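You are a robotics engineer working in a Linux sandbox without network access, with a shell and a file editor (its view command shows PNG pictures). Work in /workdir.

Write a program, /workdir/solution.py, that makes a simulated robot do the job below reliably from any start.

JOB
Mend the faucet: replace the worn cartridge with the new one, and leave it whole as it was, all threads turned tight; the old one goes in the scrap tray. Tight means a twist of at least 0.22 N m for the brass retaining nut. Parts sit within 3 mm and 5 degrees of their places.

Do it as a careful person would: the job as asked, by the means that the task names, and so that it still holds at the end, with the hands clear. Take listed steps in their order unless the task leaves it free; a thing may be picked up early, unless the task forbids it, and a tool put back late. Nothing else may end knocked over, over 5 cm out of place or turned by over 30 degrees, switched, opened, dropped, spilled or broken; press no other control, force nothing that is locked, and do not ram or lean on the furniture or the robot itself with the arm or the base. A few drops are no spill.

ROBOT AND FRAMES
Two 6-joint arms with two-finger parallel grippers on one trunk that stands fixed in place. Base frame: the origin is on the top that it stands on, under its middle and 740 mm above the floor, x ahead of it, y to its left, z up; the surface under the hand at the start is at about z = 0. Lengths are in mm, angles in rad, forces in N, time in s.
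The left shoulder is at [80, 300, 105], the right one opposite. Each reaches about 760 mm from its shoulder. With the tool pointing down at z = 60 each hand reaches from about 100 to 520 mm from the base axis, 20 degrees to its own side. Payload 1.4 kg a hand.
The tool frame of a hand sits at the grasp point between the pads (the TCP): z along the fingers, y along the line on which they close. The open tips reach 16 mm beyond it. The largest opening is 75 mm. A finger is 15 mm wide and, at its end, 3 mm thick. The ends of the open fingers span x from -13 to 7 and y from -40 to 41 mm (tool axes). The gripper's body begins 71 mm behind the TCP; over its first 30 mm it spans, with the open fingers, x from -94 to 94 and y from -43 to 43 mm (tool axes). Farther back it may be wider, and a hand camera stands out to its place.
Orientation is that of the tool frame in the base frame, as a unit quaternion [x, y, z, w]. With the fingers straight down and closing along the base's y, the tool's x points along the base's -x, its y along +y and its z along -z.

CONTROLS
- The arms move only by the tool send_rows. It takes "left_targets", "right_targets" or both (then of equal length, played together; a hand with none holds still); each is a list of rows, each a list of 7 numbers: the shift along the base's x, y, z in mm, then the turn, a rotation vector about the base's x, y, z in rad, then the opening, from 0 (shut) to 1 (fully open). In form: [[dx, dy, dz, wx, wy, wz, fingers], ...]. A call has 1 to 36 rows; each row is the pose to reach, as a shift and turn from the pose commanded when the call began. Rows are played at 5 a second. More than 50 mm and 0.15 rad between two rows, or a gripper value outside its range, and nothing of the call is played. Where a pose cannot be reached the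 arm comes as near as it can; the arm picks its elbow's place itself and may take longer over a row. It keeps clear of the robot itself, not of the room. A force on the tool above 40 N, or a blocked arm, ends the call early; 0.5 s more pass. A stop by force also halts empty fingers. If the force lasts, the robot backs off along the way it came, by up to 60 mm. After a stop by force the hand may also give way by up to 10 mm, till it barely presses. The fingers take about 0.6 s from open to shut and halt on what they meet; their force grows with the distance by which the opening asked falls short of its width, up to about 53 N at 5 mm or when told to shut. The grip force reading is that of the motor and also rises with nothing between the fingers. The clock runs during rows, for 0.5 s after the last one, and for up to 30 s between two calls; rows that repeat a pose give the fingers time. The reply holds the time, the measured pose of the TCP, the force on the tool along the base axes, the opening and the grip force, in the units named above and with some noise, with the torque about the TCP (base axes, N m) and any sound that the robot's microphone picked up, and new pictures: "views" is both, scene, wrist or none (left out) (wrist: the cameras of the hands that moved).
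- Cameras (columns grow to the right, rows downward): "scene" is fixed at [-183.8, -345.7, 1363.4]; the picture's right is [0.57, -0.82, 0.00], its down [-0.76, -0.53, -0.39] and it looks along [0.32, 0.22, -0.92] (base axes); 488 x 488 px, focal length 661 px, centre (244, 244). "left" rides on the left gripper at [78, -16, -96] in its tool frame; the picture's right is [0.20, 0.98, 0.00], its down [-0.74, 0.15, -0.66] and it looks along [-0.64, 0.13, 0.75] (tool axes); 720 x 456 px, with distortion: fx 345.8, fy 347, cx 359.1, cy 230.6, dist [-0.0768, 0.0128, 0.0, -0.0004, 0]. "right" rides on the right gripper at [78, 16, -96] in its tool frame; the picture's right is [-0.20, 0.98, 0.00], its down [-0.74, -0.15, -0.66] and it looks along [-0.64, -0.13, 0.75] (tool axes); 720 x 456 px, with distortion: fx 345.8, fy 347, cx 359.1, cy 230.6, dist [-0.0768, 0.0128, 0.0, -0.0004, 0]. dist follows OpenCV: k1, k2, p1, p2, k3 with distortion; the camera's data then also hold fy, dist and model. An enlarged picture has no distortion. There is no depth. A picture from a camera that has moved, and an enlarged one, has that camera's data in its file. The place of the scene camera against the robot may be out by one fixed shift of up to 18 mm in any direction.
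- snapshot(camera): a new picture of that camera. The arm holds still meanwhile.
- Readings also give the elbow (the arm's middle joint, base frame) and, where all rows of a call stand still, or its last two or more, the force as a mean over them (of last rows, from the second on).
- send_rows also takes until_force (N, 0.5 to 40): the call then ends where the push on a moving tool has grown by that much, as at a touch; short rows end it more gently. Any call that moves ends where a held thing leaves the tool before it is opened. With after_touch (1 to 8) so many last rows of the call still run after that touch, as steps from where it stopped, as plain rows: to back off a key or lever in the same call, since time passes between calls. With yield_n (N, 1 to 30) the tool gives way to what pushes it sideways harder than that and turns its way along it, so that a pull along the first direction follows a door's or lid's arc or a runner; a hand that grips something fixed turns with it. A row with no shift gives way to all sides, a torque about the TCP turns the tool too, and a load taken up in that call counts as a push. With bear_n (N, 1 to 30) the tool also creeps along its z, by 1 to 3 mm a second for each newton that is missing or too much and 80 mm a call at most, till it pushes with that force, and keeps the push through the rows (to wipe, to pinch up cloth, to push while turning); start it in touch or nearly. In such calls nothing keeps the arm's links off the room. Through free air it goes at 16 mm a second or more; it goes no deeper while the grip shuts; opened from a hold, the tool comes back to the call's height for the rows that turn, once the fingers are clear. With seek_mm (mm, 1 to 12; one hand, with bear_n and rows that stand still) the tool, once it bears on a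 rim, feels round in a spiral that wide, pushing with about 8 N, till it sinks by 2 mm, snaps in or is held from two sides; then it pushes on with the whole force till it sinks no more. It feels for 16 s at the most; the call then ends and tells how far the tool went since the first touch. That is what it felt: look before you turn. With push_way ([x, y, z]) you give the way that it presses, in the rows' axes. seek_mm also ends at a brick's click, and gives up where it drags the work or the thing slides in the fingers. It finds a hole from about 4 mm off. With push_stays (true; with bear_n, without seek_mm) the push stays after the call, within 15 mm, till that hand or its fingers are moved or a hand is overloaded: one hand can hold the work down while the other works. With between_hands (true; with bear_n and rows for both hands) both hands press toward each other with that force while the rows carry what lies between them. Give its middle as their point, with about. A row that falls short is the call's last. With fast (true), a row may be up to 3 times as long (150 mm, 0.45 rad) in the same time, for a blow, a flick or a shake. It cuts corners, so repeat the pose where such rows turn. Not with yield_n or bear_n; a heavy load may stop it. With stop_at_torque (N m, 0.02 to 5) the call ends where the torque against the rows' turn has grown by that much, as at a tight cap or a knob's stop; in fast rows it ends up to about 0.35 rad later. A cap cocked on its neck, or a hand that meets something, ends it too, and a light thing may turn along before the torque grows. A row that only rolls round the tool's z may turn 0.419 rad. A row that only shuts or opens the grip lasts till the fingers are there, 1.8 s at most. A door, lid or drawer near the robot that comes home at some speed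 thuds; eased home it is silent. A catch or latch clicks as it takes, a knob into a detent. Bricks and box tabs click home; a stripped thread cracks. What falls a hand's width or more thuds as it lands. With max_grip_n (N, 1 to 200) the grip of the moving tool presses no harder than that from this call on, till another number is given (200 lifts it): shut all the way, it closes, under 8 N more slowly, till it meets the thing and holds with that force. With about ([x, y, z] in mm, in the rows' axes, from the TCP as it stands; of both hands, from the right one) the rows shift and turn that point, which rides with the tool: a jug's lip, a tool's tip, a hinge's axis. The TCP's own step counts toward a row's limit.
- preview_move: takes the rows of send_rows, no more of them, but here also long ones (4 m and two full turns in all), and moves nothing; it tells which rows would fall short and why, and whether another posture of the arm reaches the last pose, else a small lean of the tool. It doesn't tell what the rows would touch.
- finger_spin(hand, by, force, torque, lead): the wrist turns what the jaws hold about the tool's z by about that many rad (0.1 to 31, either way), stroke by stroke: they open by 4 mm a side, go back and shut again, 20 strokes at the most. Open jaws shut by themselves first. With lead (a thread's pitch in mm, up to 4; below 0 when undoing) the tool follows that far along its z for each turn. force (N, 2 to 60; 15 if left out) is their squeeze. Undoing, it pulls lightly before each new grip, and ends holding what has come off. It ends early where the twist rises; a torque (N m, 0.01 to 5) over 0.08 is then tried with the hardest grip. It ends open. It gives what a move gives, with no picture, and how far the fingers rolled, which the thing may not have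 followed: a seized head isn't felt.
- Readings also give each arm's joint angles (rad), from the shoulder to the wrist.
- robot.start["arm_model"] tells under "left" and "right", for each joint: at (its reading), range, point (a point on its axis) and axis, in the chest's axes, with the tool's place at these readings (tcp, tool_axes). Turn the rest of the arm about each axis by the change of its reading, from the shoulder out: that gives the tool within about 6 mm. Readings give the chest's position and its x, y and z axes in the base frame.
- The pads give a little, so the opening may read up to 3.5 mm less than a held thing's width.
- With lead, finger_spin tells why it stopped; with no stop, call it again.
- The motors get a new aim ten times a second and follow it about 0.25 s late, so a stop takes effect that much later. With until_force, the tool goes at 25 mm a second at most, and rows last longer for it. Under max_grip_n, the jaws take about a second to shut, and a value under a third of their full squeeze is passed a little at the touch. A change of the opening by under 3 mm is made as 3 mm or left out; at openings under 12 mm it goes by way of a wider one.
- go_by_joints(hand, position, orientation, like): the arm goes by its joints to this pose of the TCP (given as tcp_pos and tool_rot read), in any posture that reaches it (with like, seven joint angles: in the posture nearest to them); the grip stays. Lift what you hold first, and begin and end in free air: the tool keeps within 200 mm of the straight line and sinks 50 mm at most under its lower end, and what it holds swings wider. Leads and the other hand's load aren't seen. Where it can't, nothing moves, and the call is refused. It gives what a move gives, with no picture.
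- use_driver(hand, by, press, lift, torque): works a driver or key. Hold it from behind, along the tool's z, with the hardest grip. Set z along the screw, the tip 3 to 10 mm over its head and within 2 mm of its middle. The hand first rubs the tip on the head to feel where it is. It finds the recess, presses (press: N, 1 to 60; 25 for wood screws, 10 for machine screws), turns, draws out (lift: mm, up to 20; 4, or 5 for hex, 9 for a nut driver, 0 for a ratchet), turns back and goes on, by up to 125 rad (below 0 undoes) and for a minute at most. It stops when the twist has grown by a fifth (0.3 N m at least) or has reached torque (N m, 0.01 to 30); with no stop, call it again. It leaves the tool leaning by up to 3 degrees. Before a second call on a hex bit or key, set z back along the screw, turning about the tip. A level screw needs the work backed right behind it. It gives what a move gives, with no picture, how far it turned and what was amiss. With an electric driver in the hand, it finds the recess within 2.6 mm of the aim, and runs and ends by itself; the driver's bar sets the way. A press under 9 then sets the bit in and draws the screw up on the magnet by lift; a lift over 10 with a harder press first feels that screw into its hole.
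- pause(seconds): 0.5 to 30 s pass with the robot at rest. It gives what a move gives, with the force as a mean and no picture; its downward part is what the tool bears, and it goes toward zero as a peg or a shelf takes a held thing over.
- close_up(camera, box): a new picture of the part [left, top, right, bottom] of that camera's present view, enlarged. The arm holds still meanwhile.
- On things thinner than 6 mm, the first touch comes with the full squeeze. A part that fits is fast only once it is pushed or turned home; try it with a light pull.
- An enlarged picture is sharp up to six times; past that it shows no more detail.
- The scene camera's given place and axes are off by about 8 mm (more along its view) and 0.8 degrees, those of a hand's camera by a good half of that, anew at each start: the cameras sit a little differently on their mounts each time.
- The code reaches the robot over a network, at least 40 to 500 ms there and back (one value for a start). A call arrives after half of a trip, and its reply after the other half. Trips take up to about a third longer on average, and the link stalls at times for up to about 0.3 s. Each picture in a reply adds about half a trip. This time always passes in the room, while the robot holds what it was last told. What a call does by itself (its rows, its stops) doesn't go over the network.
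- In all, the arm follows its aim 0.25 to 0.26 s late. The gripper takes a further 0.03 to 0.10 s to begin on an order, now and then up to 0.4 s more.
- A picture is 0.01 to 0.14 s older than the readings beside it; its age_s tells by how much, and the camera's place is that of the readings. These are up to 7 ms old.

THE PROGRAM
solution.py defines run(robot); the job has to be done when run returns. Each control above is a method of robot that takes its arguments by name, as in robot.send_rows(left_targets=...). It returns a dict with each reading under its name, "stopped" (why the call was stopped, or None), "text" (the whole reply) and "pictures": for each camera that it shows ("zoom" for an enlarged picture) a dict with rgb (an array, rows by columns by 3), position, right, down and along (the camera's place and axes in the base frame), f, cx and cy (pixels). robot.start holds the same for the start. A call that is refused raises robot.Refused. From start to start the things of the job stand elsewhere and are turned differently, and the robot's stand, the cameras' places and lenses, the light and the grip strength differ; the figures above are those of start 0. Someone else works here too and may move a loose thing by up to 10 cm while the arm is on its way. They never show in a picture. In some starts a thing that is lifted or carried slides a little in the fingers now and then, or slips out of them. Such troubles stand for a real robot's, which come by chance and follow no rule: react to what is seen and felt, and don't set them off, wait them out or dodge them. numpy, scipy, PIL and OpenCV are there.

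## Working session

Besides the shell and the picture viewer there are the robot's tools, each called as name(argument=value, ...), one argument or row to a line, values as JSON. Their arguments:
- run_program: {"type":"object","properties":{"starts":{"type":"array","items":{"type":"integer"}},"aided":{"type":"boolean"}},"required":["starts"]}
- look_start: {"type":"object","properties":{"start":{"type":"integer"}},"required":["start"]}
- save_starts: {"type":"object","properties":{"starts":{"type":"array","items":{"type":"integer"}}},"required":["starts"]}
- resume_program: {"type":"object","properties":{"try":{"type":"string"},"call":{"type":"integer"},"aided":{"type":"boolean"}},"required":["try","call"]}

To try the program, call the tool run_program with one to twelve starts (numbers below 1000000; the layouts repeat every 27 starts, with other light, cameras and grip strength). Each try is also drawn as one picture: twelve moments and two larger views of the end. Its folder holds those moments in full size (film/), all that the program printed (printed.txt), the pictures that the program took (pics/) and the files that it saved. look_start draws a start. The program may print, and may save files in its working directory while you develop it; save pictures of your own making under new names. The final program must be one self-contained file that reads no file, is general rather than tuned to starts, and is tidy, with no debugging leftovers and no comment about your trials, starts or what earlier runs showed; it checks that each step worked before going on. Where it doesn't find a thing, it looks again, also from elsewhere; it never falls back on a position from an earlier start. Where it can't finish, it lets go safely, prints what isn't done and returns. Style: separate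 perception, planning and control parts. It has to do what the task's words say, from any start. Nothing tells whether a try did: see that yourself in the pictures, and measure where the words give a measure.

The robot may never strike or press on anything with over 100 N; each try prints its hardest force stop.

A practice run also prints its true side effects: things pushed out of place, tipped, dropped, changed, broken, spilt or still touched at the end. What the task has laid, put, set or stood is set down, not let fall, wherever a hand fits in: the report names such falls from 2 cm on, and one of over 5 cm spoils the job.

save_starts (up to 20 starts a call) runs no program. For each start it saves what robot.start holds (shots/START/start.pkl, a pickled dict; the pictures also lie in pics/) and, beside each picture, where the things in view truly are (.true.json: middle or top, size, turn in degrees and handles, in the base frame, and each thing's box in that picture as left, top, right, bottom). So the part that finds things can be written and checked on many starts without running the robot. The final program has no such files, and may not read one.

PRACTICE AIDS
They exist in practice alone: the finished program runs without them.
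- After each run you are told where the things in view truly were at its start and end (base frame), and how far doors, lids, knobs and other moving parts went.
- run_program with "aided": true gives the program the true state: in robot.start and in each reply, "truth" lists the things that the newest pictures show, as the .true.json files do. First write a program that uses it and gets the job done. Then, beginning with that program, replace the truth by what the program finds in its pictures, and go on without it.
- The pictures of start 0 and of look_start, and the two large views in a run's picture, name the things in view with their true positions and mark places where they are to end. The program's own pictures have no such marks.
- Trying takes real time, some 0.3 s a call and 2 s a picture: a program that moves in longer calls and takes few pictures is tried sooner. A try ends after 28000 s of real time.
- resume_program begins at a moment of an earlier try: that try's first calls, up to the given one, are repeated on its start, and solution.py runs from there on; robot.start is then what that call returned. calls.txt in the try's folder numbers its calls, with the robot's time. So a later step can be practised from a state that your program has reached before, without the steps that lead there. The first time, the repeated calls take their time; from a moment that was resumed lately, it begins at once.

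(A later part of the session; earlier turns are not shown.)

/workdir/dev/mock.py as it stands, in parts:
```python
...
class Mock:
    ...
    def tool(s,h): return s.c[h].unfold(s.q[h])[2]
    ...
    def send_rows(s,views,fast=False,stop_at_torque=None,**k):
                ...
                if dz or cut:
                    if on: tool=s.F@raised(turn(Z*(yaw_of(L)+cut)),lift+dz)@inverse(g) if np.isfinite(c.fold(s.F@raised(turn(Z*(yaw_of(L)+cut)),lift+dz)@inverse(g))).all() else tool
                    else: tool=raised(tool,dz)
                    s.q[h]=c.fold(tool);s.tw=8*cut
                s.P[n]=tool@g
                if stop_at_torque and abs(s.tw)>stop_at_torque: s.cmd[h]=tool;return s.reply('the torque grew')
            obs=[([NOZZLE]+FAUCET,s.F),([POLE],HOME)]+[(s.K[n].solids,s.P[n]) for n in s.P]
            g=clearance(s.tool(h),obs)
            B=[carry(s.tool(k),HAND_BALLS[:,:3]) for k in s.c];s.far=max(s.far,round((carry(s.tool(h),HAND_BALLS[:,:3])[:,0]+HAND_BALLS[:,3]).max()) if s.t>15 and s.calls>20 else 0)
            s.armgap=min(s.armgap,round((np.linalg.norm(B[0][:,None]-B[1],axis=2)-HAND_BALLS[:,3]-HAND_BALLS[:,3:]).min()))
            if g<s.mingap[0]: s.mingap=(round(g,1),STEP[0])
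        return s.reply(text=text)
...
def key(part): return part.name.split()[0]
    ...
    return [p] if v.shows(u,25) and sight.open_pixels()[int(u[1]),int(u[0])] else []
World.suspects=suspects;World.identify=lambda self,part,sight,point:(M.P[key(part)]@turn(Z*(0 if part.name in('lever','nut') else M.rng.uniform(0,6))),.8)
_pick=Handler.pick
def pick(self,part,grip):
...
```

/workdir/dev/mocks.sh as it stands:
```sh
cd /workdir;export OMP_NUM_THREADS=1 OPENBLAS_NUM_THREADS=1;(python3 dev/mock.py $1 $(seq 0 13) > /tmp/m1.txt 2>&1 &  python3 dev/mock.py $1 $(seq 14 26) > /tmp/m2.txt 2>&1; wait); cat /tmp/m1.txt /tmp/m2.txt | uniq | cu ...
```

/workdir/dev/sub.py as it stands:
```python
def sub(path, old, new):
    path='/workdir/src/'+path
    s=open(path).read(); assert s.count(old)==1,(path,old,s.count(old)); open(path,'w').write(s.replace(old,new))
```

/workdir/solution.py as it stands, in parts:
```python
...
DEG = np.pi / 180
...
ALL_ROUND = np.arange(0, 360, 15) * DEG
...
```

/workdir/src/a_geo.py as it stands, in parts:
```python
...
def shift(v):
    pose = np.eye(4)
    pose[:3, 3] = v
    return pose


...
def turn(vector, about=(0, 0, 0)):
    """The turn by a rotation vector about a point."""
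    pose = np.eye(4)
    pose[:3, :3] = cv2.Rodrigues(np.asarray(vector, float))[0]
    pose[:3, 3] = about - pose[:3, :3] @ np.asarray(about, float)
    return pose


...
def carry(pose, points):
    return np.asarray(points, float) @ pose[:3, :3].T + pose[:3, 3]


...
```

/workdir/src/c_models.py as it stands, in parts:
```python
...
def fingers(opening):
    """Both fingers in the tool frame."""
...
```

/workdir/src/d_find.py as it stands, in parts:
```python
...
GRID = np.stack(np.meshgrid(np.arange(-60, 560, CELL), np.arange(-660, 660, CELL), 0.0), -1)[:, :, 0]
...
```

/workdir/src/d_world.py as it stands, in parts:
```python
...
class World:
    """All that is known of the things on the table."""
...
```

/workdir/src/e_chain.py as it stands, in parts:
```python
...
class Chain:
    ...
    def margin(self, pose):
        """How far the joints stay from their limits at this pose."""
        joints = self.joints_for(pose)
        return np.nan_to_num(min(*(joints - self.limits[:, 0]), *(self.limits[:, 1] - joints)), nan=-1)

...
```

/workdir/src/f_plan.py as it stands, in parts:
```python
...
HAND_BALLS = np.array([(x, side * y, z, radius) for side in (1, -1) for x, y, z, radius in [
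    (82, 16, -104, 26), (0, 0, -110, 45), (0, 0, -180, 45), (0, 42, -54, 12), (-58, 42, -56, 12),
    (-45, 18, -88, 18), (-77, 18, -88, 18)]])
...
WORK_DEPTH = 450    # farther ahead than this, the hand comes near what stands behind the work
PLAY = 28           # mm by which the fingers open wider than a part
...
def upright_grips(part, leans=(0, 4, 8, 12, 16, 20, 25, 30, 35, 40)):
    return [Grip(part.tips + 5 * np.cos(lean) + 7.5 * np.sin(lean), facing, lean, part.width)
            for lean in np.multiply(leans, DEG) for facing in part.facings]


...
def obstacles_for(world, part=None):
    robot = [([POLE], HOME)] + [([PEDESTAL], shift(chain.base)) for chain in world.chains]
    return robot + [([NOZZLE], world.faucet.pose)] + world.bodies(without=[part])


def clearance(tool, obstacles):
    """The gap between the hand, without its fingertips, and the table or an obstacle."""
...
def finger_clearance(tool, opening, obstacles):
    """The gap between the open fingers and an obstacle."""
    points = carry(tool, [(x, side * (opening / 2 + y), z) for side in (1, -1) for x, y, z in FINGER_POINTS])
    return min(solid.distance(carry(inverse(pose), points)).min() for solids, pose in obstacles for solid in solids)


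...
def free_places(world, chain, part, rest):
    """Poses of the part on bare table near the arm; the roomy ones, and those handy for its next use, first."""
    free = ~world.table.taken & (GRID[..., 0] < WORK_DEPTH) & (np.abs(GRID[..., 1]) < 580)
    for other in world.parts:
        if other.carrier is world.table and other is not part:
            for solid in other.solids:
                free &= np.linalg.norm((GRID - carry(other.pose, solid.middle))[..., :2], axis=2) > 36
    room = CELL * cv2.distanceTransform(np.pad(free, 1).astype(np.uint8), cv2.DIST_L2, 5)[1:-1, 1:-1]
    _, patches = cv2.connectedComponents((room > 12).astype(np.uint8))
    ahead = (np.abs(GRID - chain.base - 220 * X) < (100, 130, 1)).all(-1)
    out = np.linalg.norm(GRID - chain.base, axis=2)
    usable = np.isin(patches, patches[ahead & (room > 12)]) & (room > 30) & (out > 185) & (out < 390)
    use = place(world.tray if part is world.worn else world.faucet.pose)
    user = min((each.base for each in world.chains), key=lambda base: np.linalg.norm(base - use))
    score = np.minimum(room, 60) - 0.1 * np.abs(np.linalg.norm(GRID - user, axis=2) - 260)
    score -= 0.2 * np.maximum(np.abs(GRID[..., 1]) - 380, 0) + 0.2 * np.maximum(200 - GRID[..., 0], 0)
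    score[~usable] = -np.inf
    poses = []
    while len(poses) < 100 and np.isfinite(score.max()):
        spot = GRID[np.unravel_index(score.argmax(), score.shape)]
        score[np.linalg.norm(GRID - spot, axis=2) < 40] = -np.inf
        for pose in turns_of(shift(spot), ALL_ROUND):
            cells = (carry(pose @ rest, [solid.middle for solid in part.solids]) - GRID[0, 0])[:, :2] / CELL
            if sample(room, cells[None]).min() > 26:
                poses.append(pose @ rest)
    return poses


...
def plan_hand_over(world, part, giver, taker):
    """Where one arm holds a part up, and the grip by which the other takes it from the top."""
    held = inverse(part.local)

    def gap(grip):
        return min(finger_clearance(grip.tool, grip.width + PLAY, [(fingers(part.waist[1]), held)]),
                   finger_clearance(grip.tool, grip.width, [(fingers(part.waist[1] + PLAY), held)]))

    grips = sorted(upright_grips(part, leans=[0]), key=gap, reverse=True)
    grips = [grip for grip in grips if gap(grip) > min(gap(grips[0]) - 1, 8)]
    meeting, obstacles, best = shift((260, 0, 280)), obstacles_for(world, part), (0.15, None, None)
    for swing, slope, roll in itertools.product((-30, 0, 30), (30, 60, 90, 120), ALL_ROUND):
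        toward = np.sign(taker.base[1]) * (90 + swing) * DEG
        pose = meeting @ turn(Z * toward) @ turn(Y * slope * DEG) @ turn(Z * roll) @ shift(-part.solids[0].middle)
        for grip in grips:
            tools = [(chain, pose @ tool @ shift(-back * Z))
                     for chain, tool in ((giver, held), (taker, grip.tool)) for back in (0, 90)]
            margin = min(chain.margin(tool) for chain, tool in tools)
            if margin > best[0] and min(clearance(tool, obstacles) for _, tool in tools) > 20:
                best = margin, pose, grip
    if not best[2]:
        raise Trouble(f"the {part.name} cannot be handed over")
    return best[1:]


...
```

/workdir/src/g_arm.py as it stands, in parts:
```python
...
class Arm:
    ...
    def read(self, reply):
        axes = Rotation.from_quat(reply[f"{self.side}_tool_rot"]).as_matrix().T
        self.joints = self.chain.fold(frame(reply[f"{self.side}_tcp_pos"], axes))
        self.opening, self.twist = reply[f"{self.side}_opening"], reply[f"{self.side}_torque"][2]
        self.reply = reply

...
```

View /workdir/v.png

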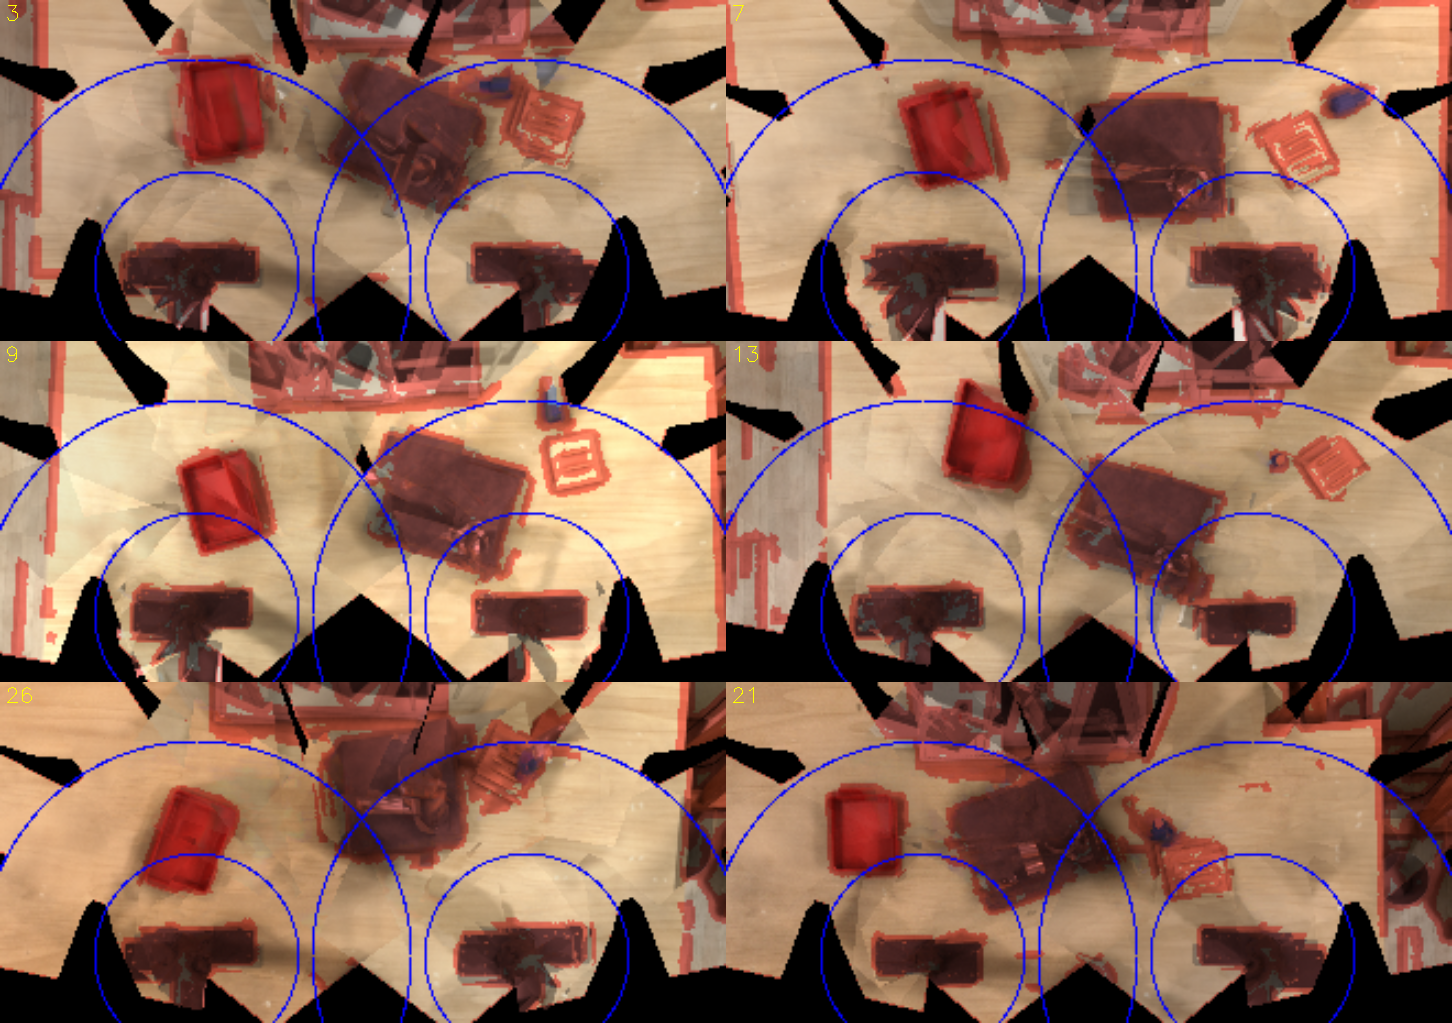

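```bash
cd /workdir; python3 - <<'E'
exec(open('/workdir/dev/sub.py').read())
sub('f_plan.py','''    free = ~world.table.taken & (GRID[..., 0] < WORK_DEPTH) & (np.abs(GRID[..., 1]) < 580)
''','''    x, y = GRID[..., 0], np.abs(GRID[..., 1])
    free = ~world.table.taken & (x < WORK_DEPTH)
''')
sub('f_plan.py','''(room > 30) & (out > 185) & (out < 390)''','''(room > 30) & (out > 170) & (out < 390)''')
sub('f_plan.py','''    score = np.minimum(room, 60) - 0.1 * np.abs(np.linalg.norm(GRID - user, axis=2) - 260)
    score -= 0.2 * np.maximum(np.abs(GRID[..., 1]) - 380, 0) + 0.2 * np.maximum(200 - GRID[..., 0], 0)
''','''    score = np.minimum(room, 60) - 0.15 * np.abs(np.linalg.norm(GRID - user, axis=2) - 250)
    score -= 0.1 * np.maximum(y - 420, 0) + 0.2 * np.maximum(np.abs(x - 260) - 70, 0)
''')
s=open('src/f_plan.py').read()
a=s.index('    meeting, obstacles, best = shift(');b=s.index('    if not best[2]:')
s=s[:a]+'''    obstacles, side, best = obstacles_for(world, part), np.sign(taker.base[1]), (0.15, None, None)
    for y, swing, slope, roll in itertools.product((-60, 0, 60), (60, 90, 120), (30, 60, 90, 120), ALL_ROUND):
        pose = shift((260, y, 280)) @ turn(Z * side * swing * DEG) @ turn(Y * slope * DEG) @ turn(Z * roll)
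        pose = pose @ shift(-part.solids[0].middle)
        for grip in grips if ease(giver, pose @ held) > best[0] else ():
            if (both := min(ease(giver, pose @ held), ease(taker, pose @ grip.tool))) > best[0]:
                best = both, pose, grip
'''+s[b:]
s=s.replace('''    grips = sorted(upright_grips(part, leans=[0])''','''    def ease(chain, tool):
        return min(chain.margin(tool), chain.margin(tool @ shift(-90 * Z)), clearance(tool, obstacles) / 100)

    grips = sorted(upright_grips(part, leans=[0])''')
s=s.replace('''        return min(finger_clearance(grip.tool, grip.width + PLAY, [(fingers(part.waist[1]), held)]),
                   finger_clearance(grip.tool, grip.width, [(fingers(part.waist[1] + PLAY), held)]))
''','''        centres = [carry(tool, HAND_BALLS[:, :3]) for tool in (held, grip.tool)]
        bodies = np.linalg.norm(centres[0][:, None] - centres[1], axis=2) - HAND_BALLS[:, 3] - HAND_BALLS[:, 3:]
        return min(finger_clearance(grip.tool, grip.width + PLAY, [(fingers(part.waist[1]), held)]),
                   finger_clearance(grip.tool, grip.width, [(fingers(part.waist[1] + PLAY), held)]),
                   bodies.min() / 4)
''')
open('src/f_plan.py','w').write(s)
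s=open('dev/mock.py').read()
s=s.replace("World.identify=lambda self,part,sight,point:(M.P[key(part)]@turn(Z*(0 if part.name in('lever','nut') else M.rng.uniform(0,6))),.8)","""
def identify(self,part,sight,point):
    p=M.P[key(part)]
    if part.name in('lever','nut'): return p,.8
    return max((p@turn(Z*a) for a in np.arange(0,6.28,.03)),key=lambda q:-q[2,0]),.8
World.identify=identify""").replace("World.suspects=suspects;\n","World.suspects=suspects\n")
s=s.replace("s.far=max(s.far,round((carry(s.tool(h),HAND_BALLS[:,:3])[:,0]+HAND_BALLS[:,3]).max()) if s.t>15 and s.calls>20 else 0)","s.far=max(s.far,round((B[1][:,0]+HAND_BALLS[:,3]).max()) if s.calls>20 and s.tool('right')[1,3]<-330 else 0)")
open('dev/mock.py','w').write(s)
E
time bash dev/mocks.sh 1 330
```

```text
   take the lever off : Trouble: the lever cannot be handed over.
   unscrew the nut : Trouble: the nut cannot be handed over.
   unscrew the nut : Stopped: the nut cannot be handed over. Not done: unscrew the nut, take the worn cartridge out, put the new cartridge in, seat the new cartridge, put the nut on, tighten the nut, put the dome on, put the lever on, see the worn cartridge in the tray.
0 FAIL 16s t=543 -6.6 385 34 rl12 (243,-466) <lever270@252,-498,0> rl90 (252,-498) rl90 ll0H (226,110) rd4 (244,-468) (176,-532) <nut180@270,-389,0> rn180 (270,-389) rn180 (270,-389) <nut180@243,-410,0> rn180 (243,-410) rn180 (244,-411) rn180 (244,-411)
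1 FAIL 14s t=754 18.8 400 11 rl20 (135,-58) ld4 (220,492) (144,552) lw4 (344,377) <worn90@383,337,0> rn12 <nut@124,459,0> ln4 <nut@265,364,0> ln4 <nut90@270,368,0> ln90 rn0H (268,-28) ln4 ld4 rl20
   take the dome off : Trouble: the dome is out of reach.
   take the dome off : Stopped: the dome is out of reach. Not done: take the dome off, unscrew the nut, take the worn cartridge out, put the new cartridge in, seat the new cartridge, put the nut on, tighten the nut, put the dome on, put the lever on, see the worn cartridge in the tray.
2 FAIL 7s t=147 25.2 383 250 rl12 (306,-331) rd8 <dome90@126,-17,0>
   seat the new cartridge : Trouble: the new cartridge is not to be seen on the faucet.
   seat the new cartridge : Stopped: the new cartridge is not to be seen on the faucet. Not done: seat the new cartridge, put the nut on, tighten the nut, put the dome on, put the lever on, see the worn cartridge in the tray.
3 FAIL 13s t=560 5.8 407 155 rn54 (272,-432) rl12 (203,-502) rd4 (132,-60) (240,-240) lw20 (339,250) rn4 <new90@272,-426,0> rn54 <new90@233,-446,0> rn90 (286,-434) rn54 (284,-436) rn4 <new90@208,-188,0>
4 FAIL 16s t=761 21.8 440 147 rn90 (279,-422) rn54 (280,-420) <new90@285,-443,0> rn54 (280,-420) <new90@308,-382,0> rn54 (280,-420) rl12 (215,-490) rd4 (340,-492) (336,-188) lw16 <worn90@365,340,0> <worn@355,316,0> rn4 rn4 rd4 rl12
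   seat the new cartridge : Trouble: the new cartridge is not to be seen on the faucet.
   seat the new cartridge : Stopped: the new cartridge is not to be seen on the faucet. Not done: seat the new cartridge, put the nut on, tighten the nut, put the dome on, put the lever on, see the worn cartridge in the tray.
5 FAIL 10s t=396 24.2 400 248 rl12 (302,-350) rd8 (240,-140) (152,-100) lw12 (346,484) rn8 <new90@186,-63,0>
6 OK 19s t=903 -59.1 405 45 rn90 (301,-234) ln54 (108,132) <new90@115,145,0> ln54 (108,132) rl16 (302,-230) rd4 (204,-532) <dome@225,-473,0> (184,-560) lw12 (251,237) rn8 <new90@123,-130,0> rn120 (230,-266) ln54 (108,132) rn8 <nut@140,-492,0> rn4 rd4 rl16
   unscrew the nut : Trouble: the nut is not to be seen on the faucet.
   unscrew the nut : Stopped: the nut is not to be seen on the faucet. Not done: unscrew the nut, take the worn cartridge out, put the new cartridge in, seat the new cartridge, put the nut on, tighten the nut, put the dome on, put the lever on, see the worn cartridge in the tray.
7 FAIL 8s t=331 24.5 408 104 rn54 (204,-504) rl12 (94,-101) rd4 (296,-508) <nut@223,-276,0>
8 OK 17s t=742 21.9 400 -5 ll12 (223,486) <lever@275,427,0> ld4 (212,528) (180,424) lw8 (316,354) <worn90@303,357,0> rn12 <nut@193,425,0> ln8 ld4 ll8 (223,490) <lever270@279,451,0> ll90 rl0H (170,-142) rl20
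9 OK 16s t=827 18.1 464 14 rn54 <new90@432,-346,0> rn54 (240,-472) rl20 (164,-529) <lever270@140,-480,0> rl90 ll0H (125,-58) <lever@121,-32,0> rd4 (164,-532) (252,-568) lw35 (262,251) rn8 <nut@268,-488,0> rn8 rd8 rl12 (211,-500) rl16
10 OK 18s t=846 9.3 453 153 rn90 (251,-458) <new90@309,-423,0> rn90 (278,-425) rn54 (276,-424) rl12 (206,-490) rd4 (372,-424) (320,-500) <nut180@335,-494,0> <nut@338,-498,0> lw30 (340,228) rn4 <new90@363,-191,0> rn120 (275,-466) rn54 (240,-412) rn4 rn4 rd4 rl12
11 OK 20s t=883 -5.3 441 36 rn90 (304,-358) rn54 (304,-356) rl12 (235,-474) rd8 (332,-448) <dome90@333,-454,0> rd90 ld0H (140,-80) (332,-448) lw16 <worn90@260,-138,0> rw135 lw0H (308,268) lw0 <worn90@366,343,0> <worn@366,346,0> lw0 (333,438) rn8 rn8 rd4 rl12
   take the lever off : Trouble: the lever cannot be handed over.
   seat the new cartridge : Trouble: the new cartridge is not to be seen on the faucet.
   seat the new cartridge : Stopped: the new cartridge is not to be seen on the faucet. Not done: seat the new cartridge, put the nut on, tighten the nut, put the dome on, put the lever on, see the worn cartridge in the tray.
12 FAIL 13s t=521 13.5 417 214 rl12 (306,-331) <lever180@330,-250,0> rl180 (330,-250) <lever@412,-265,0> rd4 (284,-412) (272,-316) lw12 (277,324) rn8 <new90@245,-117,0> rn54 (224,-488) rn8 <new90@162,-76,0>
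   seat the new cartridge : Trouble: the new cartridge is not to be seen on the faucet.
   seat the new cartridge : Stopped: the new cartridge is not to be seen on the faucet. Not done: seat the new cartridge, put the nut on, tighten the nut, put the dome on, put the lever on, see the worn cartridge in the tray.
13 FAIL 8s t=424 23.5 435 118 rl16 (227,-506) rd4 (340,-264) (240,-360) lw25 (372,187) <worn90@309,188,0> rn8 <new90@193,-239,0>
   seat the new cartridge : Trouble: the new cartridge is not to be seen on the faucet.
   seat the new cartridge : Stopped: the new cartridge is not to be seen on the faucet. Not done: seat the new cartridge, put the nut on, tighten the nut, put the dome on, put the lever on, see the worn cartridge in the tray.
14 FAIL 18s t=579 24.2 399 138 rn54 (188,-120) rl16 (127,6) ld8 (272,432) (204,504) lw8 <worn90@280,-66,0> rw54 (96,-132) lw0 (349,313) ln8 <new90@152,-70,0> <new@145,-78,0> ln8 <new90@171,-37,0>
   seat the new cartridge : Trouble: the new cartridge is not to be seen on the faucet.
   seat the new cartridge : Stopped: the new cartridge is not to be seen on the faucet. Not done: seat the new cartridge, put the nut on, tighten the nut, put the dome on, put the lever on, see the worn cartridge in the tray.
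15 FAIL 13s t=535 5.1 448 211 rn54 (268,-440) <new90@243,-404,0> rn90 (270,-441) <new@280,-397,0> rl12 (231,-478) rd8 (364,-332) (328,-480) lw12 <worn90@354,119,0> lw54 (288,432) lw0 (292,292) rn8 <new90@261,-130,0>
   unscrew the nut : Trouble: the nut cannot be handed over.
16 OK 20s t=946 13.0 449 10 rl12 (290,-390) rd4 (236,-476) (332,-480) <nut180@338,-208,0> rn180 (338,-208) rn180 (339,-208) rn180 (340,-208) rn180 (341,-207) <nut@356,-178,0> lw8 (314,350) rn8 rn8 <nut90@332,-78,0> rn90 ln0H (260,232) ln8 <nut90@230,207,0> ln120 rn0H (332,-480) rn8 rd4 rl12
17 OK 13s t=735 22.5 439 55 rl12 (282,-410) rd4 (220,-492) (332,-492) lw16 (279,231) <worn90@328,224,0> rn8 rn4 rd4 <dome90@240,-492,0> <dome@210,-433,0> rd4 rl12 <lever270@298,-207,0> rl105 ll0H (358,97) rl12
18 OK 14s t=938 10.0 416 199 rl16 (265,-98) ld4 (276,420) (216,496) <nut@299,295,0> lw4 (334,329) rn12 ln4 ld4 <dome180@344,389,0> <dome@302,395,0> ld4 <dome@113,-49,0> rd20 rl16
19 OK 18s t=819 7.9 400 219 ll12 (377,252) ld4 (320,460) <dome@319,460,0> (160,440) lw8 <worn90@363,204,0> lw75 (413,374) lw54 (252,272) lw0 <worn90@304,260,0> lw60 (399,446) lw54 (252,272) <worn@279,268,0> lw0 (278,374) rn12 ln8 ld0 ll12
20 OK 16s t=847 -5.5 384 36 rn90 (230,-486) rn54 (228,-484) <new90@180,-477,0> rn90 (230,-486) rn54 (228,-484) rl12 (325,-184) rd4 (220,-388) <dome90@279,-151,0> rd90 ld0H (344,148) (220,-388) <nut@197,-383,0> lw16 (319,285) <new@258,-446,0> rn4 rn4 ld16 rl12
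21 OK 24s t=848 11.8 405 -1 rl16 (146,10) ld8 (180,520) (312,288) lw8 (275,415) rn12 <new90@231,-74,0> ln90 (278,538) ln54 <new90@272,497,0> ln90 (278,538) <new@278,495,0> ln8 ln8 ld8 <dome90@415,33,0> ld90 rd0H (152,-96) ld8 rl16
   take the lever off : Trouble: the lever cannot be handed over.
22 OK 21s t=770 24.0 402 238 rl12 (290,-390) <lever180@386,-205,0> rl180 (386,-205) rl180 (387,-205) <lever180@394,-211,0> rl180 (394,-211) <lever@382,-218,0> rd8 (292,-392) (240,-472) lw12 (329,415) rn8 rn8 rd8 <lever@331,-251,0> rl12 (294,-391) rl12
23 FAIL 13s t=667 10.6 381 176 rl16 (329,-234) rd4 (220,-492) <nut180@125,7,0> ln150 <nut@221,111,0> lw12 (354,206) <worn90@411,230,0> <worn@414,177,0> rn4 ln25 rd4 rl16
24 OK 15s t=792 -5.6 469 36 rl16 (214,-490) rd4 (360,-456) <dome@190,-235,0> (268,-280) lw25 (298,219) rn8 rn8 rd30 (368,-416) rd4 <dome90@207,-239,0> <dome@286,-238,0> rd4 <dome90@292,-242,0> rd90 ld0H (192,108) rd4 rl16
   put the nut on : Trouble: the nut cannot be handed over.
   put the nut on : Stopped: the nut cannot be handed over. Not done: put the nut on, tighten the nut, put the dome on, put the lever on, see the worn cartridge in the tray.
25 FAIL 16s t=586 5.5 386 166 rl16 (302,-243) rd4 (216,-512) <nut@150,-173,0> lw16 (386,213) <new@245,-382,0> rn4 rn35 <nut180@182,-199,0> rn180 (182,-199) rn180 (183,-199) rn180 (183,-199) <nut180@192,-200,0> rn180 (192,-200) rn180 (192,-200)
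26 OK 17s t=852 10.7 425 15 rl12 (282,-410) <lever270@284,-414,0> rl90 ll0H (176,-69) rd4 (284,-412) (260,-252) lw30 (257,296) <new@381,-317,0> rn8 rn4 <nut180@360,-209,0> rn150 ln0H (192,72) <nut@189,10,0> rn8 rd4 rl12 (286,-411) rl8
real	3m39.496s
user	6m36.777s
sys	0m4.134s
```

```bash
cd /workdir; wc -l src/* dev/*.py dev/*.sh; cat dev/build.sh dev/sub.py dev/mocks.sh
```

```text
   114 src/a_geo.py
   298 src/b_core.py
    57 src/c_models.py
   189 src/d_find.py
   231 src/d_world.py
    86 src/e_chain.py
   212 src/f_plan.py
   192 src/g_arm.py
   512 src/h_job.py
     9 dev/all.py
     6 dev/calls.py
    98 dev/ctl.py
   100 dev/dbg.py
    22 dev/e1.py
    32 dev/e10.py
    25 dev/e11.py
    33 dev/e12.py
    24 dev/e13.py
    51 dev/e14.py
     8 dev/e15.py
    23 dev/e16.py
    23 dev/e2.py
    24 dev/e3.py
    26 dev/e4.py
    16 dev/e5.py
    23 dev/e6.py
    19 dev/e7.py
    43 dev/e8.py
    30 dev/e9.py
  1740 dev/keep_024.py
    42 dev/kin.py
    37 dev/lib.py
   158 dev/mock.py
     6 dev/mock0.py
     1 dev/model.py
     5 dev/show.py
    14 dev/slips.py
     3 dev/sub.py
     6 dev/t1.py
     8 dev/t10.py
    18 dev/t11.py
    15 dev/t12.py
    12 dev/t13.py
    17 dev/t14.py
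    17 dev/t15.py
     8 dev/t16.py
    16 dev/t17.py
    17 dev/t18.py
     6 dev/t19.py
    11 dev/t2.py
     5 dev/t20.py
    14 dev/t21.py
    13 dev/t22.py
     5 dev/t23.py
     8 dev/t24.py
    11 dev/t25.py
    11 dev/t26.py
    36 dev/t3.py
    18 dev/t30.py
    18 dev/t31.py
     5 dev/t32.py
    15 dev/t4.py
    40 dev/t5.py
    23 dev/t6.py
    66 dev/t7.py
    17 dev/t8.py
    22 dev/t9.py
    29 dev/vis.py
    32 dev/x1.py
    28 dev/x2.py
    22 dev/x3.py
     9 dev/x_room.py
     2 dev/build.sh
     3 dev/lg.sh
     2 dev/mk.sh
     1 dev/mocks.sh
     2 dev/tr.sh
  5140 total
#!/bin/bash
cd /workdir; cat src/[a-h]_*.py "$@" > solution.py; python3 -m py_compile solution.py && wc -l solution.py
def sub(path, old, new):
    path='/workdir/src/'+path
    s=open(path).read(); assert s.count(old)==1,(path,old,s.count(old)); open(path,'w').write(s.replace(old,new))
cd /workdir;export OMP_NUM_THREADS=1 OPENBLAS_NUM_THREADS=1;(python3 dev/mock.py $1 $(seq 0 13) > /tmp/m1.txt 2>&1 &  python3 dev/mock.py $1 $(seq 14 26) > /tmp/m2.txt 2>&1; wait); cat /tmp/m1.txt /tmp/m2.txt | uniq | cut -c1-${2:-200}
```

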